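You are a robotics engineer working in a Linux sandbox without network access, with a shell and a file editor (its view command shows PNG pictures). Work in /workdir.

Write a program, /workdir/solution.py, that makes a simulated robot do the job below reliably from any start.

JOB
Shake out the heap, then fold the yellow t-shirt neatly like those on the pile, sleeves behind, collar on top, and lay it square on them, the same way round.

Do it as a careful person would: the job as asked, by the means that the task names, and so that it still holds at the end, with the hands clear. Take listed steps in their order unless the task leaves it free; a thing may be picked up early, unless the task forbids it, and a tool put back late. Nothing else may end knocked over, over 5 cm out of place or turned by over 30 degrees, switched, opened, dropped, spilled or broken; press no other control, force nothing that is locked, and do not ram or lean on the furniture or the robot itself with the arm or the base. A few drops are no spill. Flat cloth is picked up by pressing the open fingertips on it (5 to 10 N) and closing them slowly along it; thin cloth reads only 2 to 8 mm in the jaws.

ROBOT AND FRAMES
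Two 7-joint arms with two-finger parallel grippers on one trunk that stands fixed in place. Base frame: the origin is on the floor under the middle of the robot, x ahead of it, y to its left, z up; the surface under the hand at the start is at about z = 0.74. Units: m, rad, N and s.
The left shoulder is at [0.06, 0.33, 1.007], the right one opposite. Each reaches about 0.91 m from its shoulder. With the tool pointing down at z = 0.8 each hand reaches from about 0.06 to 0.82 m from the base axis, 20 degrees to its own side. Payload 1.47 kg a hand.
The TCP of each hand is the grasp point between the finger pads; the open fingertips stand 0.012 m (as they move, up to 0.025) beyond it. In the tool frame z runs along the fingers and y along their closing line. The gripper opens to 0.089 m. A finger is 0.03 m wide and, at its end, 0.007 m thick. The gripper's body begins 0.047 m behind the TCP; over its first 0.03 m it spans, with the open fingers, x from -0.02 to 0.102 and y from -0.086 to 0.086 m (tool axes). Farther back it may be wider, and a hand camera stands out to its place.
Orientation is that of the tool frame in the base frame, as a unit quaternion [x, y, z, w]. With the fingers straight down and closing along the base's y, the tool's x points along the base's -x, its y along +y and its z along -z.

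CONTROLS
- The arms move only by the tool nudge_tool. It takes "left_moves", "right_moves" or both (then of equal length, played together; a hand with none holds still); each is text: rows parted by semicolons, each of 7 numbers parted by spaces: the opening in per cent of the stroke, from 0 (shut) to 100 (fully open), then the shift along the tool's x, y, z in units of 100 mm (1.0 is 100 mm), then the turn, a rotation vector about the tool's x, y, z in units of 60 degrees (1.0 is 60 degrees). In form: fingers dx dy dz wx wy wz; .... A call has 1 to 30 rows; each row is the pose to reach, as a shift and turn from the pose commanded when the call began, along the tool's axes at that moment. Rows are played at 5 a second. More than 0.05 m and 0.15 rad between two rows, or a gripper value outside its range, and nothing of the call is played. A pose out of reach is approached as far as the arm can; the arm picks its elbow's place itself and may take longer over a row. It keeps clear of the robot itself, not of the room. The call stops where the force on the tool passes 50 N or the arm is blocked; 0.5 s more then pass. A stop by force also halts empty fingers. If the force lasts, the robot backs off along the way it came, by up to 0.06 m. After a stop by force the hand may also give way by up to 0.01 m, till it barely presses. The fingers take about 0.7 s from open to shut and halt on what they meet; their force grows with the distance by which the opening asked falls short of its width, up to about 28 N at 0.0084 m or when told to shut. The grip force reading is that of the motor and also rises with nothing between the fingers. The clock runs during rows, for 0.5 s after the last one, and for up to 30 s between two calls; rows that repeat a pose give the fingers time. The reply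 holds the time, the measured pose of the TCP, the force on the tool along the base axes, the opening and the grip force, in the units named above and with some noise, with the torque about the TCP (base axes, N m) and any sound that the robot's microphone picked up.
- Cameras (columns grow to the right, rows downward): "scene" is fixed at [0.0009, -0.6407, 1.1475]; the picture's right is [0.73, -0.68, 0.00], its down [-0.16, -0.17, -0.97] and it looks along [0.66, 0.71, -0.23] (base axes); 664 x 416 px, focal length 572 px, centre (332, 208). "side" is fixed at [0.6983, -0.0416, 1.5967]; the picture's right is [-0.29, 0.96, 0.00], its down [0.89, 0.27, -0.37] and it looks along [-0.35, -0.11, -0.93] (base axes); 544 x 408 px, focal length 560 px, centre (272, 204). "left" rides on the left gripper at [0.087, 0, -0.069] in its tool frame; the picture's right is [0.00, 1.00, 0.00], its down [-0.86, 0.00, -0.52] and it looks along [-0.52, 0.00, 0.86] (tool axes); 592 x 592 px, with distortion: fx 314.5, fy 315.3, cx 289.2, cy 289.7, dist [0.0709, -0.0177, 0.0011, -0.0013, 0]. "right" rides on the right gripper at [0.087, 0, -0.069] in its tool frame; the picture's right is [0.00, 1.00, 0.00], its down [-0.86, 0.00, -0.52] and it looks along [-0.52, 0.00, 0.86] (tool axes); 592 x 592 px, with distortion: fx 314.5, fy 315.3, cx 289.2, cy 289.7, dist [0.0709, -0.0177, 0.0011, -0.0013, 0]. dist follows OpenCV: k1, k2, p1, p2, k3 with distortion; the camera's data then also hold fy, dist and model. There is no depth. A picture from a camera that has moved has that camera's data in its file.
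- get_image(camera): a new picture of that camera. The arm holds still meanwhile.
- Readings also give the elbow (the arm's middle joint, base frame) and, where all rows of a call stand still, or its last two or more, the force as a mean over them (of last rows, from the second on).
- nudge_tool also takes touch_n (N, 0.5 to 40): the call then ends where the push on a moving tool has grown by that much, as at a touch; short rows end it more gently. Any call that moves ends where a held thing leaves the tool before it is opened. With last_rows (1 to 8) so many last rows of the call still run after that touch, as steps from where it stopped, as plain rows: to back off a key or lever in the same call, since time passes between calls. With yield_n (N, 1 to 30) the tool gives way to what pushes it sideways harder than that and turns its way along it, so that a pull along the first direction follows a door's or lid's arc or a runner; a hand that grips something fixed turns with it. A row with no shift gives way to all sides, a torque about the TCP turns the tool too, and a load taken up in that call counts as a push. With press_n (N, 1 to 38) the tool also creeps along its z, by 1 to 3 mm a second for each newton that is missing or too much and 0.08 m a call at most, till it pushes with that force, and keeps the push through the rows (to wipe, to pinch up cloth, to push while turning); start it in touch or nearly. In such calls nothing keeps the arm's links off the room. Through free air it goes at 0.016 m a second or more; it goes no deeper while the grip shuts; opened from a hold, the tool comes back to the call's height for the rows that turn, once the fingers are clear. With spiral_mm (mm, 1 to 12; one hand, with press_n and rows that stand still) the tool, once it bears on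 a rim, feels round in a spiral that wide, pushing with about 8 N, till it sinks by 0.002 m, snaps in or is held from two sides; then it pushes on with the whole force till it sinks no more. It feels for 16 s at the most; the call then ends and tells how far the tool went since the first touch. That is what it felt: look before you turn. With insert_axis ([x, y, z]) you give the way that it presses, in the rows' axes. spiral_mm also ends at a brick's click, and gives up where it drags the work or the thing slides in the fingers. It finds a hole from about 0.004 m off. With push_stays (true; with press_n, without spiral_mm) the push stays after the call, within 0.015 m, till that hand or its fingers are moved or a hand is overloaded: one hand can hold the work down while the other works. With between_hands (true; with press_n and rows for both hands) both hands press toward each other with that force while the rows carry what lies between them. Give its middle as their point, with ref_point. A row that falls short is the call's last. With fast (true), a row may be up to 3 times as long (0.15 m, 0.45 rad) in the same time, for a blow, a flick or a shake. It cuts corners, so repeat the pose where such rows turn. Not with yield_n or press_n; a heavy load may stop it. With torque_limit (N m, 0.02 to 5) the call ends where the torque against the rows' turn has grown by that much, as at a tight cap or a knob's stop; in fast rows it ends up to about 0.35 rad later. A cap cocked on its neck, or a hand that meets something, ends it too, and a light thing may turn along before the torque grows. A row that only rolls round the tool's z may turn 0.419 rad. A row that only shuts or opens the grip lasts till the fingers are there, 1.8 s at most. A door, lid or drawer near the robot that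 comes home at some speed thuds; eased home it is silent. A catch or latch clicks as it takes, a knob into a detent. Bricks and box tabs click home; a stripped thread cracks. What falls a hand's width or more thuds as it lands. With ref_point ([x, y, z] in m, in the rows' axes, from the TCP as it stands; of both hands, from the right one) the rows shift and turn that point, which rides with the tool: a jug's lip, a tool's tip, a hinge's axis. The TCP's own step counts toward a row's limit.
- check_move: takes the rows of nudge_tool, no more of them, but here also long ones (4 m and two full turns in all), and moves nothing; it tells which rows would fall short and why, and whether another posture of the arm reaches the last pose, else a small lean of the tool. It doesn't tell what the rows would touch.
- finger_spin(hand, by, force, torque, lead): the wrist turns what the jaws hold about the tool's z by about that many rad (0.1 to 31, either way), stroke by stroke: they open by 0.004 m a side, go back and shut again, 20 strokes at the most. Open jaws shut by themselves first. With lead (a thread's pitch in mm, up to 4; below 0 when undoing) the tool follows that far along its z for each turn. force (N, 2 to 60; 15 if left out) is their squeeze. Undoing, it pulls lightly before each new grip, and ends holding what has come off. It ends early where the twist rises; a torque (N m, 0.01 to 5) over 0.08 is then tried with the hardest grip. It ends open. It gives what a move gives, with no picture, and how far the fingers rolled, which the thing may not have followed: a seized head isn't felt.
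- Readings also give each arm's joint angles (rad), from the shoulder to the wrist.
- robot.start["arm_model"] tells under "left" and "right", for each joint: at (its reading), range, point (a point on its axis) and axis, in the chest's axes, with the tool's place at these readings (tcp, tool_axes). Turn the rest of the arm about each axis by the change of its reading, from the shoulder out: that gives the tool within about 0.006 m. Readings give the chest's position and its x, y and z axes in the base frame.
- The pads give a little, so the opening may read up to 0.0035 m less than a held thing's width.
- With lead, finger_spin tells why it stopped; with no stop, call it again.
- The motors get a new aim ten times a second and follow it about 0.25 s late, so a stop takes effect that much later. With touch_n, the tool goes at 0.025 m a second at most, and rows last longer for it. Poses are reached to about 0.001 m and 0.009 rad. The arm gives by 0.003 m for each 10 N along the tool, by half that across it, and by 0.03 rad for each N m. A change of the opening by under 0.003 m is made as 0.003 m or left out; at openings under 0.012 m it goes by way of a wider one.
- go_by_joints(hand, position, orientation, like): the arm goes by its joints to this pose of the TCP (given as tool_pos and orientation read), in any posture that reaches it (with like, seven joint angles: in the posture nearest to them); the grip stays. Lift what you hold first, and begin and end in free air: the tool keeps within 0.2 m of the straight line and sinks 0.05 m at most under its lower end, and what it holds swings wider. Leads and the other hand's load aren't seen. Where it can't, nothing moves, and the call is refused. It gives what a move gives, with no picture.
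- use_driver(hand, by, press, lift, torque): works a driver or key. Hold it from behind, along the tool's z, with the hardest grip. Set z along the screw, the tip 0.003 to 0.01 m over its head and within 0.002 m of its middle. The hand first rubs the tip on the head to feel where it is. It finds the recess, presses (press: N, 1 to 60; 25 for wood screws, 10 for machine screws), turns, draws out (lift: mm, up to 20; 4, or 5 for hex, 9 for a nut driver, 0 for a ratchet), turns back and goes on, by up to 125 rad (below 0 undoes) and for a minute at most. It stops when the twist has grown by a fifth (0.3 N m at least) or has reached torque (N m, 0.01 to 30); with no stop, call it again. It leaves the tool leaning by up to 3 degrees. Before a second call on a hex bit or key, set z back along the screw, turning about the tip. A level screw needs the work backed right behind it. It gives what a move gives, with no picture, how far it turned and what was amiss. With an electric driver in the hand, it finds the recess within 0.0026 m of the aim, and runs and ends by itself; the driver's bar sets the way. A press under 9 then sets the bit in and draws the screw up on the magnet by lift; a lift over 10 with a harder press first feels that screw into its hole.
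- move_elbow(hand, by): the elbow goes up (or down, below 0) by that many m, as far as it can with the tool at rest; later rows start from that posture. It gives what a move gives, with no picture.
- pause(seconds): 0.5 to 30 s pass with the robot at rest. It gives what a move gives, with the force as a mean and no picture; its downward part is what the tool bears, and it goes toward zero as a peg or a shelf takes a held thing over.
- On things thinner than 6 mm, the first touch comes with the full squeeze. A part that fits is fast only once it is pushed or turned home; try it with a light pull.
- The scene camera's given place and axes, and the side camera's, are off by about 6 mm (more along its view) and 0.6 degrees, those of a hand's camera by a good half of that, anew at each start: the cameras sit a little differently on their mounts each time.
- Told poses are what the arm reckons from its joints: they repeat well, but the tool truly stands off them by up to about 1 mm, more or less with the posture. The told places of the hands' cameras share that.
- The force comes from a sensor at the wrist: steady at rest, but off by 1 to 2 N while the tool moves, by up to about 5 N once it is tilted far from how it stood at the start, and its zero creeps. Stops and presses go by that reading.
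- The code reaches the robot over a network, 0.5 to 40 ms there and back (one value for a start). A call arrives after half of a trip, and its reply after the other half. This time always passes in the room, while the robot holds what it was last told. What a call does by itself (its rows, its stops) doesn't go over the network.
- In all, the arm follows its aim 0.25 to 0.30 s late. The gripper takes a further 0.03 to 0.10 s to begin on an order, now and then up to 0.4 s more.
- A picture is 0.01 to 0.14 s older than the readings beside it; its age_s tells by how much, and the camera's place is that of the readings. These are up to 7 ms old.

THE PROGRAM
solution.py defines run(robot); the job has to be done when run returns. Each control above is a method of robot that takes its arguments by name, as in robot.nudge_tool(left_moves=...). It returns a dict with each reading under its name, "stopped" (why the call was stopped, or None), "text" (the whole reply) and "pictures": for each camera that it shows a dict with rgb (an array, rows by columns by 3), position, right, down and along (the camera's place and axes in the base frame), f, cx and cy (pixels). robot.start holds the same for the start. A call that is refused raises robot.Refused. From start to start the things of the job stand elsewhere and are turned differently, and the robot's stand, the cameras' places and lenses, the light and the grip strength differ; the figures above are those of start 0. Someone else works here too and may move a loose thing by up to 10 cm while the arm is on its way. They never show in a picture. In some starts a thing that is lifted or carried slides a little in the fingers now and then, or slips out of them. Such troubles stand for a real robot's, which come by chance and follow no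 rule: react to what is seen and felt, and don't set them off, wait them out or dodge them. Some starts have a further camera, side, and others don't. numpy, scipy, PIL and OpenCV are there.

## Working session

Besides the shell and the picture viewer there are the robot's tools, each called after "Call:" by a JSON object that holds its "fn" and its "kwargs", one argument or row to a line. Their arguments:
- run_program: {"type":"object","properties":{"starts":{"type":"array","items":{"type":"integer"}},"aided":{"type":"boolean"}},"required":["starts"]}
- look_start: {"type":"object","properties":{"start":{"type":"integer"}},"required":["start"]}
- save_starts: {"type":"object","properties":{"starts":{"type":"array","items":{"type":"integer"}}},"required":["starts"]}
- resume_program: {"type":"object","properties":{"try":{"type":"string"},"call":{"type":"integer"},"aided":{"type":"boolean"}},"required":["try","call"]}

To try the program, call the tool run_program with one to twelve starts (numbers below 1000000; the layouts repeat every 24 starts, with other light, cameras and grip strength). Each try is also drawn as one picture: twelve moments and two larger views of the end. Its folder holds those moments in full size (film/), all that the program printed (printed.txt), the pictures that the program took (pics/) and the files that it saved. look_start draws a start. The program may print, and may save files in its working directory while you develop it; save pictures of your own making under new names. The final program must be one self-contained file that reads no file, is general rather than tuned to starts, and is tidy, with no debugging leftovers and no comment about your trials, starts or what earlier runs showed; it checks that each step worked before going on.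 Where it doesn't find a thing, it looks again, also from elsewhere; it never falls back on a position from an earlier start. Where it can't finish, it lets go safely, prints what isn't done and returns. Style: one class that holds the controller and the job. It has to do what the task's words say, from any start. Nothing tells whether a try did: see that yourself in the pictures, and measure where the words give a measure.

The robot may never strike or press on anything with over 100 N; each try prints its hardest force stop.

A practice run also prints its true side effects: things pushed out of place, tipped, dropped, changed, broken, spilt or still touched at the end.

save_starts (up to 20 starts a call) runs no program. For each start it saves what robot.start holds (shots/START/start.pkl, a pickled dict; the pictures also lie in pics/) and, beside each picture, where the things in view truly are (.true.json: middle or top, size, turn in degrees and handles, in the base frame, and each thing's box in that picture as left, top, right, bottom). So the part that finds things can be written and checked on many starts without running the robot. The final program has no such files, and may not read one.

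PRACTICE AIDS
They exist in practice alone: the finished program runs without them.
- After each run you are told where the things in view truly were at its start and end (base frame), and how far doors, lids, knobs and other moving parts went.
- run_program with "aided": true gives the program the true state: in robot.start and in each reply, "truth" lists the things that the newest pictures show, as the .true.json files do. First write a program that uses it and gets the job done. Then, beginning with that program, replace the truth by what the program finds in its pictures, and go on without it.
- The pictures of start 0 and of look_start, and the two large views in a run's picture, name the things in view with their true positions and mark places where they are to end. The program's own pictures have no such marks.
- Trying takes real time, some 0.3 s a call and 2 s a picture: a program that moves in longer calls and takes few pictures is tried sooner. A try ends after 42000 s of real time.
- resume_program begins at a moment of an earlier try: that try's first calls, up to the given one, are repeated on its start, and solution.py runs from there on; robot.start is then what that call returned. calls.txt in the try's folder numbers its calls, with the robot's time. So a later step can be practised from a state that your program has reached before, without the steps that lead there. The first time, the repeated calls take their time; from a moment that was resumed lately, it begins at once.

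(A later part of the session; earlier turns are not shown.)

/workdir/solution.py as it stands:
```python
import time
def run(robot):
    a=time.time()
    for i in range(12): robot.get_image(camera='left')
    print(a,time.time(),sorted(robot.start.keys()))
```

```bash
cd /workdir; ls; ls dev src runs | head -120; cat dev/build.sh; cat src/head.py; cat src/tail.py
```

```text
__pycache__
dev
pics
runs
shots
solution.py
src
start0
v
dev:
base.py
build.sh
devbase.py
e1.py
e10.py
e11.py
e12.py
e2.py
e3.py
e4.py
e5.py
e6.py
e7.py
e8.py
e9.py
fake.py
hang.py
hang2.py
job_flip.py
job_hump.py
job_old.py
keys.txt
kin.py
lay.py
mock.py
mont.py
o1.py
p1.py
p2.py
p3.py
pl.py
pt.py
q1.py
q2.py
q3.py
q4.py
see_flip.py
st.py
st2.py
sv.py
t1.py
t2.py
t3.py
vis.py
z1.py
z2.py

runs:
003_start0
004_start0
005_start0
005_start11
005_start7
006_start0
006_start1
006_start10
006_start12
006_start4
006_start8
007_start0
008_start0
008_start1
008_start10
008_start12
008_start4
008_start8
009_start0
009_start1
009_start12
009_start13
009_start14
009_start16
009_start2
009_start20
009_start3
009_start5
009_start8
009_start9
010_start0
010_start1
010_start10
010_start12
010_start13
010_start14
010_start2
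010_start3
010_start4
010_start5
010_start8
010_start9
011_start0
011_start12
011_start4
011_start8
012_start0
012_start1
012_start10
012_start12
012_start13
012_start14
012_start2
012_start3
012_start4
012_start5
012_start8
012_start9
013_start0
013_start1
013_start10
013_start12
013_start13
013_start14
013_start2
013_start3
013_start4
013_start5
013_start8
013_start9
014_start0
#!/bin/bash
cd /workdir
parts="src/head.py src/motion.py src/see.py src/job.py"
if [ -z "$1" ]; then cat $parts src/tail.py > solution.py; else cat $parts dev/devbase.py dev/$1.py > solution.py
[ -f dev/keys.txt ] || (cd dev; python3 -c "from lay import L; print({n:d['key'] for n,d in L.items()})" > keys.txt)
python3 - <<'F'
s=open('solution.py').read().replace('@KEYS@',open('dev/keys.txt').read().strip()); open('solution.py','w').write(s)
F
fi
python3 -m py_compile solution.py
"""Shake out a t-shirt, fold it like those on the pile and lay it square on them."""
import itertools
from types import SimpleNamespace

import cv2
import numpy as np
from scipy.spatial.transform import Rotation

HANDS = ('left', 'right')
SIDE = {'left': 1.0, 'right': -1.0}
SHOULDER = {'left': np.array([0.06, 0.33, 1.007]), 'right': np.array([0.06, -0.33, 1.007])}
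UP = np.array([0.0, 0.0, 1.0])
TABLE = 0.74
TIP = 0.0245            # from the TCP to the ends of the nearly shut fingers
WRIST = 0.272           # from the fingertips back to the wrist
WRIST_OFFSET = 0.076    # the wrist joint stands this far beside the tool's axis
ARM = 0.635             # the greatest distance from shoulder to wrist that is used
ROLL = 2.5              # the greatest turn of the hand from its camera facing away from the shoulder
STROKE = 0.00089        # the gap for each per cent of opening
SPAN = 0.068            # from the middle of the folded shirt to each hand that takes it
HOVER = 0.87
QUICK = 0.6
CELL = 0.002            # plan views: the size of a cell and the corner of cell (0, 0)
ORIGIN = np.array([0.0, -1.0])
GRID = (560, 1000)
FAR_EDGE = 1.0
# The path of a fold: the share of the way and the height as a share of its length.
ARC = ((0.08, 0.08), (0.28, 0.23), (0.5, 0.28), (0.75, 0.19), (0.93, 0.05), (1.0, 0.0))
# The path that lays the hanging shirt out: the place from the middle of the area and the height.
LAY = ((-0.29, 1.2), (-0.2, 1.14), (-0.06, 0.98), (0.1, 0.81), (0.17, 0.765), (0.196, 0.752))
# The part of a hand's picture that the open gripper leaves free, in shares of width and height.
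WINDOW = [(0.003, 0.003), (0.997, 0.003), (0.997, 0.74), (0.76, 0.545), (0.65, 0.545), (0.65, 0.85),
          (0.33, 0.85), (0.33, 0.545), (0.22, 0.545), (0.003, 0.74)]


class ShirtFolder:
    """Controller and job.

    A hand's pose is an array [x, y, z, yaw, lean x, lean y, opening]: the place of the
    fingertips, the bearing (rad) of the side that carries the camera, the way and the angle
    by which the fingers lean from straight down, and the opening in per cent.
    """

    def __init__(self, robot):
        self.robot = robot
        self.reading = robot.start
        self.near_edge, self.left_edge = 0.0, 1.0
        self.pile, self.pile_top = None, TABLE + 0.042
        self.camera_error = dict.fromkeys(HANDS, 0j)
        self.aim = {}
        for hand in HANDS:
            gap = self.reading[hand + '_finger_gap']
            self.aim[hand] = self.measured(hand, 0.0 if gap < 0.012 else min(100.0, gap / 0.00088))



def run(robot):
    ShirtFolder(robot).work()
```

```bash
cd /workdir; cat src/motion.py
```

```text
    # ---- geometry ----

    @staticmethod
    def heading(angle):
        return np.array([np.cos(angle), np.sin(angle)])

    @staticmethod
    def bearing(vector):
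        return float(np.arctan2(vector[1], vector[0]))

    @staticmethod
    def unit(vector):
        return np.asarray(vector, float) / max(np.linalg.norm(vector), 1e-9)

    @staticmethod
    def across(vector):
        """The vector turned a quarter to the left."""
        return np.array([-vector[1], vector[0]])

    @staticmethod
    def wrap(angle):
        return (angle + np.pi) % (2 * np.pi) - np.pi

    @staticmethod
    def attitude(pose):
        return (Rotation.from_rotvec([pose[5], -pose[4], 0.0]) * Rotation.from_rotvec(UP * pose[3])
                * Rotation.from_quat([1, 0, 0, 0]))

    def outward(self, hand, place):
        return self.unit(np.asarray(place[:2]) - SHOULDER[hand][:2])

    @staticmethod
    def stretch(hand, poses):
        """The distance from shoulder to wrist at a pose, or at each of several."""
        angle = np.linalg.norm(poses[..., 4:6], axis=-1, keepdims=True)
        fingers = np.concatenate([np.sinc(angle / np.pi) * poses[..., 4:6], -np.cos(angle)], -1)
        span = poses[..., :3] - WRIST * fingers - SHOULDER[hand]
        along = (span * fingers).sum(-1)
        return np.hypot(along, np.linalg.norm(span - along[..., None] * fingers, axis=-1) - WRIST_OFFSET)

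    def within_reach(self, hand, pose):
        """The pose, leaning outward as the arm needs it to get there, and drawn in where that won't do."""
        if self.stretch(hand, pose) <= ARM:
            return pose
        out = self.outward(hand, pose)
        for _ in range(6):
            poses = pose + np.outer(np.arange(0, 1.5, 0.005), np.r_[0, 0, 0, 0, out, 0])
            stretch = self.stretch(hand, poses)
            enough = np.argmax(np.r_[(stretch[:-1] <= ARM) | (np.diff(stretch) > -0.0002), True])
            if stretch[enough] <= ARM + 0.0005:
                break
            pose = pose - np.r_[(stretch[enough] - ARM) * out, 0, 0, 0, 0, 0]
        return poses[enough]

    def pose(self, hand, place, z, yaw=None, lean=(0.0, 0.0), opening=None):
        """A pose, with its yaw kept to what the last joint can take."""
        out = self.bearing(self.outward(hand, place))
        yaw = out + np.clip((self.aim[hand][3] if yaw is None else yaw) - out, -ROLL, ROLL)
        if opening is None:
            opening = self.aim[hand][6]
        return np.array([place[0], place[1], z, yaw, lean[0], lean[1], opening], float)

    def measured(self, hand, opening):
        turn = Rotation.from_quat(self.reading[hand + '_orientation'])
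        fingers = turn.apply(UP)
        tip = np.array(self.reading[hand + '_tool_pos']) + TIP * fingers
        lean = self.unit(fingers[:2]) * np.arccos(np.clip(-fingers[2], -1, 1))
        camera = (Rotation.from_rotvec([-lean[1], lean[0], 0.0]) * turn).apply([1, 0, 0])
        rough = self.bearing(self.outward(hand, tip)) + SIDE[hand] * self.reading[hand + '_joint angles'][6]
        return np.r_[tip, rough + self.wrap(self.bearing(camera) - rough), lean, opening]

    # ---- motion ----

    def play(self, rows, **options):
        """Play a list of poses for each hand; False where the robot did not get through."""
        count = len(next(iter(rows.values())))
        done = 0
        while done < count:
            turns = [max(abs(poses[i][3] - self.aim[hand][3]) for hand, poses in rows.items())
                     for i in range(done, min(done + 30, count))]
            end = done + max(1, len(list(itertools.takewhile(lambda turn: turn < 2.8, turns))))
            moves = {hand + '_moves': self.spell(hand, poses[done:end]) for hand, poses in rows.items()}
            self.reading = self.robot.nudge_tool(**moves, **options)
            cut = bool(self.reading['stopped']) or 'short by' in self.reading['text']
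            for hand, poses in rows.items():
                seen = self.measured(hand, poses[end - 1][6])
                settled = np.linalg.norm(seen[:3] - poses[end - 1][:3]) < 0.0025
                self.aim[hand] = seen if cut or settled or 'press_n' in options else poses[end - 1].copy()
            if cut:
                return False
            done = end
        return True

    def spell(self, hand, poses):
        """Poses as rows of nudge_tool."""
        start = self.attitude(self.aim[hand])
        origin = self.aim[hand][:3] - start.apply(UP * TIP)
        rows = []
        for pose in poses:
            turn = self.attitude(pose)
            shift = start.inv().apply(pose[:3] - turn.apply(UP * TIP) - origin) / 0.1
            twist = (start.inv() * turn).as_rotvec() / (np.pi / 3)
            rows.append(' '.join(f'{value:.4f}' for value in (np.clip(pose[6], 0, 100), *shift, *twist)))
        return '; '.join(rows)

    def move(self, ways, speed=0.22, dwell=0, **options):
        """Move the hands together through their waypoints, at a speed in m/s."""
        fast = speed > 0.24
        turn_step = 0.4 if fast else 0.135
        ways = {hand: [way] if isinstance(way, np.ndarray) else way for hand, way in ways.items()}
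        last = {hand: self.aim[hand] for hand in ways}
        rows = {hand: [] for hand in ways}
        for index in range(max(len(way) for way in ways.values())):
            goal = {hand: self.within_reach(hand, way[min(index, len(way) - 1)]) for hand, way in ways.items()}
            legs = {hand: np.array([last[hand]] + [self.within_reach(hand, pose) for pose in
                                                   np.linspace(last[hand], goal[hand], 21)[1:]]) for hand in ways}
            steps = np.max([self.step_sizes(leg, speed / 5, turn_step) for leg in legs.values()], axis=0)
            progress = np.r_[0, np.cumsum(steps + 1e-6)]
            marks = np.linspace(0, progress[-1], int(np.ceil(progress[-1])) + 1)[1:]
            for hand, leg in legs.items():
                rows[hand] += list(np.array([np.interp(marks, progress, column) for column in leg.T]).T)
            last = goal
        rows = {hand: poses + poses[-1:] * dwell for hand, poses in rows.items()}
        return self.play(rows, **({'fast': True} if fast else {}), **options)

    @staticmethod
    def step_sizes(poses, shift, turn):
        """The steps between these poses, as shares of what a row may do."""
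        steps = np.diff(poses, axis=0)
        turns = np.linalg.norm(steps[:, 3:6], axis=1) + 0.4 * np.linalg.norm(poses[1:, 4:6], axis=1) * np.minimum(
            np.abs(steps[:, 3]), np.linalg.norm(steps[:, 4:6], axis=1))
        return np.maximum(np.linalg.norm(steps[:, :3], axis=1) / shift, turns / turn)

    def swing(self, hand, pose):
        """Take an arm by its joints through free air to a pose, with its elbow up."""
        pose = self.within_reach(hand, pose)
        turn = self.attitude(pose)
        out = self.bearing(self.outward(hand, pose[:3] - turn.apply(UP * WRIST)))
        like = [-SIDE[hand] * out, 0.3, 0.0, 1.8, 0.0, 1.1, SIDE[hand] * (pose[3] - out)]
        try:
            self.reading = self.robot.go_by_joints(hand=hand, position=(pose[:3] - turn.apply(UP * TIP)).tolist(),
                                                   orientation=turn.as_quat().tolist(), like=[float(angle) for angle in like])
        except self.robot.Refused:
            return
        self.aim[hand] = self.measured(hand, self.aim[hand][6])

    def shifted(self, hand, shift=(0.0, 0.0, 0.0), opening=None):
        pose = self.aim[hand].copy()
        pose[:3] += shift
        if opening is not None:
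            pose[6] = opening
        return pose

    def viewpoint(self, hand, place, height, lean, yaw=0.0):
        """The pose that has the hand's camera over a place, with the fingers out of the way."""
        pose = self.pose(hand, place, height, yaw, lean * self.heading(yaw), 100.0)
        pose[:3] -= self.attitude(pose).apply([0.087, 0.0, -0.069 - TIP])
        return pose
```

```bash
cd /workdir; cat src/see.py
```

```text
    # ---- sight ----

    @staticmethod
    def to_cells(points):
        return (np.asarray(points, float) - ORIGIN) / CELL

    @staticmethod
    def disc(radius):
        return cv2.getStructuringElement(cv2.MORPH_ELLIPSE, (2 * round(radius / CELL) + 1,) * 2)

    def sample(self, layer, points):
        """The values of a plan view's layer at places on the table."""
        cells = np.rint(self.to_cells(points)).astype(int)
        return layer[np.clip(cells[..., 0], 0, GRID[0] - 1), np.clip(cells[..., 1], 0, GRID[1] - 1)]

    @staticmethod
    def places(mask):
        return ORIGIN + CELL * np.argwhere(mask)

    @staticmethod
    def outline(mask):
        contours, _ = cv2.findContours(mask.astype(np.uint8), cv2.RETR_EXTERNAL, cv2.CHAIN_APPROX_NONE)
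        points = ORIGIN + CELL * max(contours, key=len)[:, 0, ::-1]
        return points if cv2.contourArea(points.astype(np.float32), True) > 0 else points[::-1]

    @staticmethod
    def blobs(mask, least_area):
        """The connected parts of a mask, the largest first."""
        count, labels, stats, _ = cv2.connectedComponentsWithStats(mask.astype(np.uint8))
        order = sorted(range(1, count), key=lambda label: -stats[label, cv2.CC_STAT_AREA])
        return [labels == label for label in order if stats[label, cv2.CC_STAT_AREA] * CELL ** 2 >= least_area]

    def plan(self, picture, z):
        """A picture drawn onto the level z: its colours, what is in sight, and where cloth and print are."""
        x, y = np.meshgrid(*(ORIGIN[i] + CELL * np.arange(GRID[i]) for i in (0, 1)), indexing='ij')
        rays = np.stack([x, y, np.full(GRID, z)], -1) - picture['position']
        depth = np.maximum(rays @ picture['along'], 1e-3)
        a, b = (np.clip(rays @ picture[axis] / depth, -1.2, 1.2) for axis in ('right', 'down'))
        k1, k2, p1, p2, k3 = picture.get('dist', np.zeros(5))
        r2 = a * a + b * b
        gain = 1 + r2 * (k1 + r2 * (k2 + r2 * k3))
        u = picture['cx'] + picture['f'] * (a * gain + 2 * p1 * a * b + p2 * (r2 + 2 * a * a))
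        v = picture['cy'] + picture.get('fy', picture['f']) * (b * gain + p1 * (r2 + 2 * b * b) + 2 * p2 * a * b)
        u, v = u.astype(np.float32), v.astype(np.float32)
        free = np.zeros(picture['rgb'].shape[:2], np.uint8)
        cv2.fillPoly(free, [np.int32(np.array(WINDOW) * free.shape[::-1])], 1)
        seen = cv2.remap(free, u, v, cv2.INTER_NEAREST) > 0
        raw = cv2.remap(cv2.GaussianBlur(picture['rgb'], (0, 0), 0.6), u, v, cv2.INTER_LINEAR).astype(np.float32)
        top = seen & (x > self.near_edge + 0.005) & (y < self.left_edge - 0.005) & (x < FAR_EDGE)

        plain = raw[top & (raw[..., 2] > 0.65 * raw[..., 1]) & (raw.max(-1) < 170) & (raw.max(-1) > 40)]
        cast = np.median(plain / plain.mean(1, keepdims=True), axis=0) if len(plain) > 500 else np.ones(3)
        red, green, blue = np.moveaxis(raw / cast, -1, 0)
        light = (red + green) / 2
        tint = light - blue
        yellow = top & (tint > np.interp(light, [30, 100], [16, 26])) & (green > 0.7 * red) & (red > 0.85 * green)
        white = max(np.percentile(light[yellow], 99.5), 212) if yellow.any() else 255
        glaring = np.maximum(tint, -4) / 26 + (light - white + 42) / 30 > 1
        reds = (red - green > 16) & (green - blue < 0.6 * (red - green) + 8) & (light > 50)
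        blues = (blue - red > 10) & (light > 50)
        near = [cv2.blur(np.float32(part), (15, 15)) > 0.1 for part in (reds, blues)]
        printed = cv2.morphologyEx(np.uint8((reds | blues) & near[0] & near[1] & top), cv2.MORPH_CLOSE, self.disc(0.012))
        printed = cv2.morphologyEx(printed, cv2.MORPH_OPEN, self.disc(0.004)) > 0
        cloth = cv2.morphologyEx(np.uint8((yellow | glaring | printed) & top), cv2.MORPH_OPEN, self.disc(0.002))
        cloth |= cv2.dilate(cloth, self.disc(0.004)) & (light > 0.8 * white) & top
        cloth = cv2.morphologyEx(cloth, cv2.MORPH_CLOSE, self.disc(0.004))
        contours, _ = cv2.findContours(cloth, cv2.RETR_EXTERNAL, cv2.CHAIN_APPROX_SIMPLE)
        cv2.drawContours(cloth, contours, -1, 1, -1)
        return SimpleNamespace(grey=raw.mean(-1), seen=seen, top=top, cloth=cloth > 0, yellow=yellow & top,
                               printed=printed, eye=np.array(picture['position']), raw=raw)

    def table_edge(self, view, start, direction):
        """Going from a place along an axis, where the table top ends."""
        bare = view.seen & (cv2.dilate(np.uint8(cv2.morphologyEx(np.uint8(view.cloth), cv2.MORPH_OPEN, self.disc(0.008))
                                                & cv2.dilate(np.uint8(view.yellow), self.disc(0.01))), self.disc(0.016)) == 0)
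        steps = np.arange(0.0, 0.7, CELL)
        band = start + steps[:, None, None] * direction + np.arange(-0.15, 0.15, CELL)[:, None] * self.across(direction)
        grey = np.ma.array(np.log(self.sample(view.grey, band) + 15), mask=~self.sample(bare, band))
        change = grey[2:] - grey[:-2]
        strength = np.where(change.count(1) > 40, np.abs(np.ma.median(change, axis=1).filled(0)), 0)
        found = np.flatnonzero(strength > 0.13)
        return None if len(found) == 0 else start + steps[found[0] + 1] * direction

    def extent(self, mask, start, direction, offsets, share=50):
        """How far a mask runs from a line across the direction: a percentile over rays."""
        steps = np.arange(0.0, 0.6, CELL / 2)
        rays = start + steps[:, None, None] * direction + np.asarray(offsets)[:, None] * self.across(direction)
        return np.percentile(steps[np.argmin(self.sample(mask, rays), axis=0)], share)

    def find_pile(self, view):
        """The folded shirts in a view: middle, way to the collar, width and length, and the print's middle."""
        found = []
        for patch in self.blobs(view.printed, 0.004):
            middle, sides, degrees = cv2.minAreaRect(self.places(patch).astype(np.float32))
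            if min(sides) < 0.7 * max(sides):
                continue
            middle = np.array(middle)
            ways = [self.heading(np.radians(degrees + 90 * quarter)) for quarter in range(4)]
            rays = np.linspace(-0.03, 0.03, 13)
            up = -min(ways, key=lambda way: self.extent(view.cloth, middle, way, rays, 30))
            for _ in range(2):
                edges = [[self.extent(view.cloth, middle + along * up, side * self.across(up), [0.0])
                          for along in np.linspace(-0.03, 0.11, 15)] for side in (1, -1)]
                slopes = [side * (edge[i + 7] - edge[i]) / 0.07 for side, edge in zip((1, -1), edges) for i in range(8)]
                up = self.heading(self.bearing(up) + np.clip(np.median(slopes), -0.06, 0.06))
            left, right = np.percentile(edges, 30, axis=1)
            fold = self.extent(view.cloth, middle, -up, rays, 30)
            collar = self.extent(view.cloth, middle, up, np.linspace(-0.065, 0.065, 27), 85)
            width, length = 2 * min(left, right) + min(abs(left - right), 0.004), fold + collar
            centre = middle + (collar - fold) / 2 * up
            rim = centre + [sign * (length / 2 + 0.008) * up + side * (width / 2 + 0.008) * self.across(up)
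                            for sign in (1, -1) for side in (1, -1)]
            if 0.14 < width < 0.26 and width < length < 0.3 and self.sample(view.top, rim).all():
                found.append(SimpleNamespace(centre=centre, up=up, width=width, length=length, mark=middle))
        return found

    def pile_corners(self, margin=0.0):
        pile = self.pile
        return np.array([pile.centre + along * (pile.length / 2 + margin) * pile.up
                         + side * (pile.width / 2 + margin) * self.across(pile.up)
                         for along, side in ((1, 1), (-1, 1), (-1, -1), (1, -1))])

    def pile_distance(self, points):
        """How far places are from the pile's side; below 0 inside it."""
        pile = self.pile
        beyond = (np.abs((np.asarray(points) - pile.centre) @ np.c_[pile.up, self.across(pile.up)])
                  - [pile.length / 2 + 0.008, pile.width / 2 + 0.008])
        return np.linalg.norm(np.maximum(beyond, 0), axis=-1) + np.minimum(beyond.max(-1), 0)

    def find_shirt(self, view):
        """The loose shirt in a view, as a mask, and whether all of it is in sight."""
        corners = self.pile_corners(0.014)
        shadow = view.eye[:2] + (corners - view.eye[:2]) * (view.eye[2] - TABLE) / (view.eye[2] - self.pile_top)
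        hull = cv2.convexHull(np.int32(self.to_cells(np.r_[corners, shadow])[:, ::-1]))
        rest = np.uint8(view.cloth)
        cv2.fillConvexPoly(rest, hull, 0)
        rest = cv2.morphologyEx(rest, cv2.MORPH_OPEN, self.disc(0.002))
        unseen = cv2.dilate(np.uint8(~view.seen), self.disc(0.004)) > 0
        for mask in self.blobs(rest, 0.018):
            if view.yellow[mask].mean() > 0.15 and self.places(mask)[:, 1].mean() > self.pile.centre[1] - 0.1:
                return mask, (mask & unseen).sum() <= 20
        return None, False

    def corners(self, mask):
        """The sharp outer corners of an outline: place, way out and sharpness of each."""
        points = self.outline(mask)
        ahead, behind = np.roll(points, -12, 0) - points, points - np.roll(points, 12, 0)
        turn = np.arctan2(behind[:, 0] * ahead[:, 1] - behind[:, 1] * ahead[:, 0], (behind * ahead).sum(1))
        peaks = (turn > 0.45) & (turn >= np.max([np.roll(turn, shift) for shift in range(-7, 8)], axis=0))
        return [SimpleNamespace(place=points[i], out=self.unit(self.unit(behind[i]) - self.unit(ahead[i])), turn=turn[i])
                for i in np.flatnonzero(peaks)]

    @staticmethod
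    def in_frame(frame, along, side=0.0):
        """Places given along the shirt and to its left."""
        left = np.array([-frame.up[1], frame.up[0]])
        return frame.origin + np.multiply.outer(along, frame.up) + np.multiply.outer(side, left)

    def to_frame(self, frame, points):
        return (np.asarray(points) - frame.origin) @ np.c_[frame.up, self.across(frame.up)]

    def find_hem(self, mask):
        """The frame at the middle of the hem: a straight edge, square to two long straight sides."""
        best, found = 0.8, None
        for first, second in itertools.permutations(self.corners(mask), 2):
            half = np.linalg.norm(second.place - first.place) / 2
            if not 0.13 < half < 0.185:
                continue
            frame = SimpleNamespace(origin=(first.place + second.place) / 2, half=half,
                                    up=self.across(self.unit(second.place - first.place)))
            along, side = np.linspace(0.02, 0.14, 15), np.linspace(-1, 1, 15) * (half - 0.025)
            inside = self.sample(mask, self.in_frame(frame, *np.meshgrid(along, side))).mean()
            outside = [self.sample(mask, self.in_frame(frame, *places)).mean() for places in
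                       ((np.full(15, -0.022), side), (along, half + 0.028), (along, -half - 0.028))]
            score = inside - max(outside) - 2 * abs(half - 0.158)
            if score > best:
                best, found = score, frame
        return found

    def square_up(self, mask, frame, start, end):
        """The frame set midway between the cloth's sides, as they run from start to end, and on its near edge."""
        along = np.linspace(start, end, 21)
        left, right = (np.array([self.extent(mask, place, side * self.across(frame.up), [0.0])
                                 for place in self.in_frame(frame, along)]) for side in (1, -1))
        slope, offset = np.polyfit(along, (left - right) / 2, 1)
        half = np.median(left + right) / 2
        middle = self.in_frame(frame, along[10], offset + slope * along[10])
        up = self.heading(self.bearing(frame.up) + np.arctan(slope))
        rays = np.linspace(-0.7, 0.7, 21) * half
        back, ahead = self.extent(mask, middle, -up, rays), self.extent(mask, middle, up, rays, 90)
        return SimpleNamespace(origin=middle - back * up, up=up, half=half, length=back + ahead)

    def farthest(self, mask, frame, way, start=-1.0, end=1.0):
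        """The point of the outline, between start and end along the frame, that lies farthest this way."""
        points = self.to_frame(frame, self.outline(mask))
        points = points[(points[:, 0] > start) & (points[:, 0] < end)]
        return points[np.argmax(points @ way)]

    def find_packet(self, mask, up):
        """The frame at the middle of the folded shirt's fold; its collar is expected about this way."""
        middle, _, degrees = cv2.minAreaRect(self.places(mask).astype(np.float32))
        middle = np.array(middle)
        printed = self.places(self.view.printed & mask)
        if len(printed) * CELL ** 2 > 0.003:
            up = 0.02 * up + middle - printed.mean(0)
        up = max((self.heading(np.radians(degrees + 90 * quarter)) for quarter in range(4)), key=lambda way: way @ up)
        return self.square_up(mask, SimpleNamespace(origin=middle, up=up), -0.08, 0.06)

    def offset(self, first, second, place):
        """How far the cloth round a place is shifted in the second view against the first."""
        shared = cv2.erode(np.uint8(first.top & second.top), self.disc(0.03)) > 0
        rim = cv2.morphologyEx(np.uint8(first.cloth), cv2.MORPH_GRADIENT, self.disc(0.024)) > 0
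        points = self.places(shared & rim)
        points = points[np.linalg.norm(points - place, axis=1) < 0.3]
        cloth = self.sample(first.cloth, points)
        shifts = CELL * np.array(list(itertools.product(range(-13, 14), repeat=2)))
        misfit = [(self.sample(second.cloth, points + shift) != cloth).sum() + 300 * np.linalg.norm(shift) for shift in shifts]
        return shifts[np.argmin(misfit)]
```

```bash
cd /workdir; cat src/job.py
```

```text
    # ---- looking ----

    def picture(self, hand):
        """A picture from a hand's camera, with the camera's known error taken out."""
        picture = self.robot.get_image(camera=hand)['pictures'][hand]
        error = self.camera_error[hand] * np.exp(1j * self.aim[hand][3])
        return {**picture, 'position': np.array(picture['position']) - [error.real, error.imag, 0.0]}

    def view_from(self, hand, place, height, lean, z, yaw=0.0):
        other = HANDS[hand == 'left']
        self.travel({other: self.parked(other), hand: self.viewpoint(hand, place, height, lean, yaw)}, 2)
        return self.plan(self.picture(hand), z)

    def calibrate(self, hand, place, height, z):
        """Find a camera's error: it turns with the hand, while flat cloth seen from one place stays where it is."""
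        views, turns = [], []
        for roll in (-1.2, 1.2):
            views.append(self.view_from(hand, place, height, 0.25, z, self.bearing(self.outward(hand, place)) + SIDE[hand] * roll))
            turns.append(np.exp(1j * self.aim[hand][3]))
        self.camera_error[hand] += complex(*self.offset(*views, place)) / (turns[1] - turns[0])

    def parked(self, hand):
        """A pose out of the way of the other hand and its camera."""
        y = SIDE[hand] * max(0.36, SIDE[hand] * self.area.origin[1] + 0.55)
        return self.pose(hand, (0.36, np.clip(y, -0.7, 0.85)), 1.08, SIDE[hand] * 0.4, opening=100.0)

    def travel(self, goals, dwell=0):
        """Rise clear of the things on the table, then go to these poses, the hands in their order."""
        low = {hand: self.shifted(hand, UP * (HOVER - self.aim[hand][2])) for hand in goals if self.aim[hand][2] < HOVER - 0.03}
        if low:
            self.move(low, QUICK)
        for hand, goal in goals.items():
            if np.linalg.norm((goal - self.aim[hand])[:4]) > 0.05:
                self.swing(hand, goal)
        return self.move(goals, QUICK, dwell)

    def survey(self):
        self.travel({hand: self.viewpoint(hand, (0.53, SIDE[hand] * 0.24), 1.33, 0.47) for hand in HANDS}, 3)
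        pictures = {hand: self.picture(hand) for hand in HANDS}
        self.left_edge = self.table_edge(self.plan(pictures['left'], TABLE), np.array([0.6, 0.1]), np.array([0, 1.0]))[1]
        self.near_edge = self.table_edge(self.plan(pictures['right'], TABLE), np.array([0.45, -0.24]), np.array([-1.0, 0]))[0]
        piles = [(abs(pile.centre[1] - picture['position'][1]), pile) for picture in pictures.values()
                 for pile in self.find_pile(self.plan(picture, self.pile_top))]
        self.pile = min(piles, key=lambda item: item[0])[1]
        self.area = self.choose_area()
        masks = [self.find_shirt(self.plan(picture, TABLE + 0.005))[0] for picture in pictures.values()]
        masks = [mask for mask in masks if mask is not None]
        return self.places(max(masks, key=np.sum)).mean(0) if masks else self.in_frame(self.area, 0.25)

    def choose_area(self):
        """Where the shirt is best spread: on the table, clear of the pile and in reach of both hands."""
        along = np.repeat([0.0, 0.11, 0.18, 0.3, 0.44], 2)
        side = np.outer([0.17, 0.255, 0.22, 0.19, 0.19], [1, -1]).ravel()
        best, area = np.inf, None
        for x, y, angle in itertools.product(np.arange(0.03, 0.13, 0.02), np.arange(0.14, 0.42, 0.01), np.arange(-0.4, 0.41, 0.05)):
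            frame = SimpleNamespace(origin=np.array([self.near_edge + x, self.left_edge - y]), up=self.heading(angle))
            rim = self.in_frame(frame, along, side)
            room = np.r_[rim[:, 0] - self.near_edge - 0.025, self.left_edge - rim[:, 1], self.pile_distance(rim) - 0.01]
            far = max(np.linalg.norm(self.in_frame(frame, 0.43, SIDE[hand] * 0.15) - SHOULDER[hand][:2]) for hand in HANDS)
            cost = (10 * np.maximum(-room, 0).sum() + 0.6 * np.maximum(0.02 - room, 0).sum() + 0.12 * abs(angle)
                    + 0.3 * max(far - 0.72, 0) + 4 * max(far - 0.85, 0) + 0.5 * max(0.33 - frame.origin[0], 0))
            if cost < best:
                best, area = cost, frame
        return area

    def look(self, place=None, height=1.3, lean=0.52):
        """Look down with the left hand's camera until all of the shirt is in sight; the shirt as a mask."""
        place = self.in_frame(self.area, 0.1) if place is None else place
        for attempt in range(4):
            self.view = self.view_from('left', place, height, lean, TABLE + 0.005)
            mask, whole = self.find_shirt(self.view)
            if whole:
                return mask
            place = self.survey() if mask is None else self.places(mask).mean(0)
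            height, lean = min(height + 0.05 * attempt, 1.36), 0.28
        raise RuntimeError('the shirt is not in sight')

    def look_at_pile(self):
        """Measure the pile's place anew, from straight above."""
        for attempt in range(4):
            piles = self.find_pile(self.view_from('right', self.pile.centre, 1.2 + 0.04 * attempt, 0.25, self.pile_top))
            if piles:
                pile = min(piles, key=lambda pile: np.linalg.norm(pile.centre - self.pile.centre))
                moved = np.linalg.norm(pile.centre - self.pile.centre)
                self.pile.centre, self.pile.up, self.pile.mark = pile.centre, pile.up, pile.mark
                if moved < 0.04:
                    return
        raise RuntimeError('the pile is not in sight')

    # ---- handling cloth ----

    def grip(self, hand, spot, out, camera=None, anchor=1.0, splay=(0.0, 0.0), roll_limit=2.1, opening=50.0, tilt=0.0):
        """The pose that sets a hand on the cloth for a pinch, and what that pose costs.

        The jaws close along the way out over the cloth's edge and meet at the spot; with an anchor of 1 the inner
        finger stays where it is. Where the arm must lean to get there, it leans about the closing line, which is
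        turned as far as that takes.
        """
        outward = self.outward(hand, spot)
        camera = outward if camera is None else camera
        for turn, extra in sorted(itertools.product(np.linspace(-1.5, 1.5, 21), np.arange(0, 0.75, 0.03)),
                                  key=lambda pair: abs(pair[0]) + 2 * pair[1]):
            line = self.heading(self.bearing(out) + turn)
            normal = self.across(line)
            rolls = [self.wrap(self.bearing(sign * normal) - self.bearing(outward)) for sign in (1, -1)]
            yaw = max((self.bearing(outward) + roll for roll in rolls if abs(roll) < roll_limit),
                      key=lambda yaw: self.heading(yaw) @ camera)
            lean = np.clip(normal @ splay + extra * np.sign(normal @ outward), -0.75, 0.75)
            pose = self.pose(hand, spot + anchor * line * (opening - 6) * STROKE / 2, TABLE + 0.015 * np.sin(abs(lean)),
                             yaw, lean * normal - tilt * line, opening)
            best = SimpleNamespace(pose=pose, spot=spot, line=line, anchor=anchor, cost=abs(turn) + 2 * extra)
            if self.stretch(hand, pose) <= ARM - 0.004:
                return best
        best.cost = 9.0
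        return best

    def grips_side_by_side(self, frame, spots, out, goal, opening, tilt=0.0):
        """Pinches for both hands close together, to be carried to the goal; at most one camera faces the other hand."""
        def roll(hand):
            return max(abs(self.bearing(end.up) + SIDE[hand] * np.pi / 2
                           - self.bearing(self.outward(hand, self.in_frame(end, *spots[hand])))) for end in (frame, goal))
        inward = max(HANDS, key=roll) if max(map(roll, HANDS)) > 2.2 else None
        self.splay = {hand: 0.1 + 0.2 * (hand == inward) for hand in HANDS}
        grips = {}
        for hand in HANDS:
            aside = SIDE[hand] * self.across(frame.up)
            grips[hand] = self.grip(hand, self.in_frame(frame, *spots[hand]), out, -aside if hand == inward else aside,
                                    splay=-self.splay[hand] * aside, roll_limit=2.8, opening=opening, tilt=tilt)
        self.facing = {hand: SIDE[hand] * np.pi / 2 * (-1 if hand == inward else 1) for hand in HANDS}
        return grips

    def clearance(self, grip):
        """How far the fingers of a pinch stay from the pile."""
        reach = grip.pose[6] * STROKE / 2 + 0.018
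        rim = [grip.pose[:2] + a * reach * grip.line + b * 0.016 * self.across(grip.line)
               for a in (-1, -0.5, 0, 0.5, 1) for b in (-1, 1)]
        return self.pile_distance(rim).min()

    def holds(self, hand):
        return 0.0012 < self.reading[hand + '_finger_gap'] < 0.016

    def press(self, hands, force):
        """Lower the fingertips until they bear on what is under them."""
        for _ in range(5):
            self.play({hand: [self.aim[hand]] * 4 for hand in hands}, press_n=force)
            if all(self.reading[hand + '_force'][2] > 0.65 * force for hand in hands):
                return True
        return False

    def pinch(self, grips, thickness=0.0):
        """Press the open fingertips on the cloth and close them slowly along it; False, with open jaws, at a miss."""
        def raised(height):
            return {hand: grip.pose + np.r_[-0.012 * grip.pose[4:6], height, 0, 0, 0, 0] for hand, grip in grips.items()}
        idle = {hand: self.parked(hand) for hand in HANDS if hand not in grips}
        if not (self.travel({**idle, **raised(HOVER - TABLE)}) and self.move(raised(0.01 + thickness))):
            return False
        self.press(list(grips), 7)
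        count = int(max(grip.pose[6] for grip in grips.values()) / 5)
        rows = {hand: [self.shifted(hand, np.r_[-grip.anchor * (grip.pose[6] - max(opening, 6)) * STROKE / 2 * grip.line, 0.0], opening)
                       for opening in [*np.linspace(grip.pose[6], 14, count)[1:], 0.0]] for hand, grip in grips.items()}
        if self.play(rows, press_n=7) and all(self.holds(hand) for hand in grips):
            return True
        self.let_go(list(grips))
        return False

    def carry(self, ways, speed=0.22, dwell=0):
        """Move with the cloth, which has to stay in the jaws."""
        self.move(ways, speed, dwell)
        if not all(self.holds(hand) for hand in ways):
            raise RuntimeError('the shirt slipped out of the fingers')

    def let_go(self, hands, away=None, opening=32.0):
        """Open the jaws, draw each hand this far away, and rise."""
        away = away or dict.fromkeys(hands, (0.0, 0.0))
        self.move({hand: [self.shifted(hand, opening=opening), self.shifted(hand, np.r_[away[hand], 0.004], opening),
                          self.shifted(hand, np.r_[away[hand], 0.05], opening)] for hand in hands}, 0.15)

    def holding(self, hand, frame, along, side, z, pitch=0.0):
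        """The pose of one of two hands that hold the cloth square to a frame."""
        return self.pose(hand, self.in_frame(frame, along, side), z, self.bearing(frame.up) + self.facing[hand],
                         pitch * frame.up - SIDE[hand] * self.splay[hand] * self.across(frame.up))

    def pair(self, frame, half, points):
        """Waypoints for both hands, side by side along a frame, from places and heights."""
        return {hand: [self.holding(hand, frame, along, SIDE[hand] * half, *rest) for along, *rest in points] for hand in HANDS}

    def hold_square_to(self, up):
        """Note how the hands stand to the cloth that they hold far apart."""
        self.facing = {hand: self.aim[hand][3] - self.bearing(up) for hand in HANDS}
        self.splay = dict.fromkeys(HANDS, 0.0)

    def shake(self, half, along, z):
        self.carry(self.pair(self.area, half, [(along, z - 0.07), (along, z), (along, z - 0.07), (along, z)]), 0.65, 2)

    # ---- the job ----

    def corner_grip(self, hand, corner, line):
        options = []
        for inset, aside, turn in itertools.product((0.02, 0.03, 0.04), (0, -0.5, 0.5), (0, 0.4, -0.4, 0.8, -0.8, 1.2, -1.2, 1.57)):
            spot = corner.place - inset * self.heading(self.bearing(corner.out) + aside)
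            grip = self.grip(hand, spot, self.heading(self.bearing(line) + turn), corner.out, anchor=0.0)
            grip.cost += 40 * (inset - 0.02) + 0.5 * abs(aside) + 0.4 * abs(turn) + 300 * max(0.008 - self.clearance(grip), 0)
            options.append(grip)
            if grip.cost < 0.01:
                break
        return min(options, key=lambda grip: grip.cost)

    def shake_by_corners(self, mask):
        pair = max(itertools.combinations(self.corners(mask), 2),
                   key=lambda two: np.linalg.norm(two[0].place - two[1].place) + 0.02 * (two[0].turn + two[1].turn))
        left, right = sorted(pair, key=lambda corner: -corner.place[1])
        ahead = -self.across(self.unit(left.place - right.place))
        if not self.pinch({'left': self.corner_grip('left', left, ahead), 'right': self.corner_grip('right', right, ahead)}):
            return False
        area = self.area
        self.hold_square_to(ahead)
        self.carry({hand: [self.shifted(hand, UP * 0.1)] + way for hand, way in self.pair(area, 0.2, [(0.12, 1.15)]).items()})
        self.move(self.pair(area, 0.28, [(0.12, 1.15)]), 0.025, touch_n=2.5)
        half = np.linalg.norm(self.aim['left'][:2] - self.aim['right'][:2]) / 2 - 0.008
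        self.shake(half, 0.12, 1.15)
        self.carry(self.pair(area, half, [(0.0, 1.1), (0.0, 1.04), (0.14, 0.89), (0.26, 0.8), (0.34, 0.765)]))
        self.let_go(HANDS)
        return True

    def shake_by_hem(self, mask, hem, face_up):
        """Shake the shirt by the corners of its hem and lay it out on its face."""
        near = np.sign(hem.up[0])
        grips = {}
        for hand in HANDS:
            sign = near * SIDE[hand]
            along, side = self.farthest(mask, hem, [-1, sign])
            grips[hand] = self.grip(hand, self.in_frame(hem, along + 0.022, side - sign * 0.018), -hem.up, sign * self.across(hem.up))
        if not self.pinch(grips):
            return False
        area = self.area
        half = np.linalg.norm(self.aim['left'][:2] - self.aim['right'][:2]) / 2
        self.hold_square_to(near * hem.up)
        self.carry(self.pair(area, half, [(0.18 - 0.08 * near, 0.9), (0.22, 1.26)]))
        self.shake(half, 0.22, 1.26)
        way = 1 if face_up == (near > 0) else -1
        path = [(0.22 + way * along, z) for along, z in LAY]
        self.carry(self.pair(area, half, path[:1]))
        self.carry(self.pair(area, half, path[1:]), 0.2)
        self.let_go(HANDS, dict.fromkeys(HANDS, 0.01 * way * area.up))
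        return True

    def fold_over(self, spot, target):
        """With the hand that is better placed, pinch the cloth's edge at a spot and lay it over to the target."""
        out = self.unit(spot - target)
        grips = {hand: self.grip(hand, spot, out) for hand in HANDS}

        def awkward(hand):
            distances = [np.linalg.norm(place - SHOULDER[hand][:2]) for place in (spot, target)]
            return grips[hand].cost + max(distances) + 8 * max(0.31 - distances[0], 0)
        hand = min(HANDS, key=awkward)
        if self.pinch({hand: grips[hand]}):
            start = self.aim[hand]
            span = np.linalg.norm(target - spot)
            self.move({hand: [self.pose(hand, start[:2] + share * (target - start[:2]), TABLE + 0.014 + rise * span, lean=start[4:6])
                              for share, rise in ARC]}, 0.16)
            self.let_go([hand], {hand: -0.008 * out})

    def fold_side(self, shirt, side, along, line, flat):
        """Fold one side of the shirt over a line along it, by the edge that lay at this place when it was flat.

        Earlier folds swing the cloth round the neck; the edge is taken where it is now and laid as from where it was.
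        """
        aside = side * self.across(shirt.up)
        rays = [-0.008, 0.0, 0.008]
        edge = self.in_frame(shirt, along) + self.extent(flat, self.in_frame(shirt, along), aside, rays) * aside
        sleeve = along > shirt.length / 2
        pivot = self.in_frame(shirt, 0.86 * shirt.length if sleeve else along, side * 0.06)
        for attempt in range(4):
            if self.extent(self.mask, self.in_frame(shirt, along), aside, rays) < line + 0.03:
                return
            swing = self.shoulder_angle(self.mask, shirt, pivot, side) - self.shoulder_angle(flat, shirt, pivot, side)
            way = self.heading(self.bearing(edge - pivot) + side * np.clip(swing, 0, 0.35) * sleeve * self.P['swing'])
            reach = self.extent(self.mask, pivot, way, rays) - 0.023 - 0.005 * attempt
            was = self.to_frame(shirt, pivot + reach * self.unit(edge - pivot))
            self.fold_over(pivot + reach * way, self.in_frame(shirt, was[0], 2 * side * line - was[1]))
            self.mask = self.look()
        raise RuntimeError('a side would not fold')

    def shoulder_angle(self, mask, shirt, pivot, side):
        """The angle from the way to the collar, at which a circle round the pivot meets the shoulder."""
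        angles = np.arange(0.6, 2.4, 0.01)
        circle = pivot + 0.115 * self.heading(self.bearing(shirt.up) + side * angles).T
        return angles[np.argmax(self.sample(mask, circle))]

    def fold_sides(self, shirt):
        half, flat = self.pile.width / 2 - 0.003, self.mask
        for along in (0.024, self.P['sleeve'] * shirt.length):
            for side in (-1, 1):
                self.robot.tag = ('hem%d' if along < 0.1 else 'side%d') % side
                self.fold_side(shirt, side, along, half, flat)

    def take_shoulders(self, strip, goal):
        """Pinch the strip's near end on both sides of the collar; the places of the pinches along it, or None."""
        middle = self.in_frame(strip, strip.length / 2)
        spots = {hand: np.array([strip.length / 2 + self.P['catch'] - self.extent(self.mask, middle, -strip.up, -SIDE[hand] * (
            SPAN + np.linspace(-0.01, 0.01, 7))), SIDE[hand] * SPAN]) for hand in HANDS}
        print('spots', spots)
        if self.pinch(self.grips_side_by_side(strip, spots, -strip.up, goal, 55.0, self.P['tilt']), 0.006):
            return {hand: spot[0] for hand, spot in spots.items()}
        return None

    def fold_half(self, strip):
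        """With both hands, lay the shoulders onto the hem."""
        starts = self.take_shoulders(strip, strip)
        if starts is None:
            return False
        ways = {}
        for hand, start in starts.items():
            span = strip.length - self.P['over'] - 2 * start
            ways[hand] = [self.holding(hand, strip, start + share * span, SIDE[hand] * SPAN, TABLE + 0.02 + 0.9 * rise * span)
                          for share, rise in ARC]
        self.move(ways, 0.16)
        self.let_go(HANDS, dict.fromkeys(HANDS, self.P['sweep'] * strip.up))
        return True

    def fold_on_pile(self, strip):
        pile, top = self.pile, self.pile_top
        goal = SimpleNamespace(origin=pile.centre - pile.length / 2 * pile.up, up=pile.up)
        starts = self.take_shoulders(strip, goal)
        if starts is None:
            return False
        start = np.mean(list(starts.values()))
        drop = strip.length - start
        far = pile.length - 0.012
        self.carry(self.pair(strip, SPAN, [(start + 0.02, 0.79), (start + 0.12, 0.95), (start + 0.22, top + drop + 0.04)]), 0.2)
        self.carry(self.pair(goal, SPAN, [(far + 0.02, top + drop + 0.03)]), 0.2, 3)
        self.hook()
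        self.carry(self.pair(goal, SPAN, [(far + 0.01, top + drop), (far - 0.04, top + drop - 0.02), (0.02, top + drop - far + 0.035)]), 0.12)
        self.hook()
        end = far + 0.012 - start
        self.carry(self.pair(goal, SPAN, [(0.06, top + 0.11), (0.11, top + 0.07), (end - 0.02, top + 0.035), (end, top + 0.02)]), 0.12)
        self.let_go(HANDS, dict.fromkeys(HANDS, self.P['sweep'] * pile.up))
        return True

    def drag(self, start, end, turn, line, level=TABLE):
        """Shift and turn cloth under the open fingertips of one hand, which are set on it along a line."""
        hand = min(HANDS, key=lambda hand: max(abs(np.linalg.norm(place - SHOULDER[hand][:2]) - 0.5) for place in (start, end)))
        middle = np.mean([self.bearing(self.outward(hand, place)) for place in (start, end)])
        yaw = min((self.bearing(line) + quarter * np.pi / 2 for quarter in (-3, -1, 1, 3)), key=lambda yaw: abs(yaw + turn / 2 - middle))
        yaw = np.clip(yaw + turn / 2 - middle, abs(turn) / 2 - ROLL + 0.2, ROLL - 0.2 - abs(turn) / 2) + middle - turn / 2
        other = HANDS[hand == 'left']
        self.travel({other: self.parked(other), hand: self.pose(hand, start, level + 0.13, yaw, opening=100.0)})
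        self.move({hand: self.pose(hand, start, level + 0.02)}, 0.12)
        self.press([hand], 8)
        self.move({hand: self.pose(hand, end, self.aim[hand][2], yaw + turn)}, 0.05, press_n=8)
        self.move({hand: self.shifted(hand, UP * 0.06)}, 0.12)

    def bring_in_reach(self, strip):
        """Where a shoulder of the strip is too far for its hand, slide the strip nearer."""
        def too_far(frame):
            return max(np.linalg.norm(self.in_frame(frame, along, SIDE[hand] * SPAN) - SHOULDER[hand][:2]) - 0.79
                       for hand in HANDS for along in (-0.17, 0.15))
        now = SimpleNamespace(origin=self.in_frame(strip, strip.length / 2), up=strip.up)
        if too_far(now) < self.P['far']:
            return False
        best, goal = np.inf, None
        for x, y, turn in itertools.product(np.arange(-0.1, 0.03, 0.01), np.arange(-0.2, 0.05, 0.01), np.arange(-0.4, 0.21, 0.1)):
            frame = SimpleNamespace(origin=now.origin + [x, y], up=self.heading(self.bearing(now.up) + turn))
            rim = self.in_frame(frame, *np.meshgrid(np.linspace(-0.23, 0.23, 9), (-0.1, 0.1))).reshape(-1, 2)
            room = np.r_[rim[:, 0].min() - self.near_edge - 0.02, self.pile_distance(rim).min() - 0.03, frame.origin[0] - 0.5]
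            cost = 10 * np.maximum(-room, 0).sum() + 3 * max(too_far(frame), 0) + np.hypot(x, y) + 0.12 * abs(turn)
            if cost < best:
                best, goal = cost, frame
        print('drag', now, goal, too_far(now), too_far(goal))
        self.drag(now.origin, goal.origin, self.bearing(goal.up) - self.bearing(now.up), now.up)
        return SimpleNamespace(origin=self.in_frame(goal, -strip.length / 2), up=goal.up)

    def stack(self, packet, goal, top):
        """Pinch the packet at both sides and lay it down at the goal, the fold first."""
        P = self.P
        drop = P['share'] * packet.length
        grips, sides = {}, {}
        for hand in HANDS:
            aside = SIDE[hand] * self.across(packet.up)
            sides[hand] = SIDE[hand] * (self.extent(self.mask, self.in_frame(packet, drop), aside, np.linspace(-0.015, 0.015, 7)) - P['scatch'])
            grips[hand] = self.grip(hand, self.in_frame(packet, drop, sides[hand]), aside, packet.up,
                                    opening=(P['scatch'] + 0.018) / STROKE, tilt=P['stilt'])
        print('sides', sides, [grip.cost for grip in grips.values()])
        if not self.pinch(grips, 0.012):
            return False
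        self.facing, self.splay = dict.fromkeys(HANDS, 0.0), dict.fromkeys(HANDS, P['stilt'])
        half, pitch = (sides['left'] - sides['right']) / 2 + P['taut'], P['pitch']
        self.carry(self.pair(packet, half, [(drop - 0.004, TABLE + 0.04, pitch / 2), (0.75 * drop, TABLE + 0.6 * drop, pitch),
                                            (0.5 * drop, top + drop + 0.03, pitch)]), 0.15)
        self.carry(self.pair(goal, half, [(0.4 * drop, top + drop + 0.02, pitch)]), 0.2, 2)
        self.hook()
        self.carry(self.pair(goal, half, [(0.45 * drop, top + 0.85 * drop, pitch), (0.75 * drop, top + 0.55 * drop, pitch),
                                          (0.97 * drop, top + 0.035, pitch), (drop, top + 0.014, 0.0)]), 0.1)
        self.hook()
        self.let_go(HANDS, {hand: 0.03 * SIDE[hand] * self.across(goal.up) for hand in HANDS}, 40.0)
        return True
```

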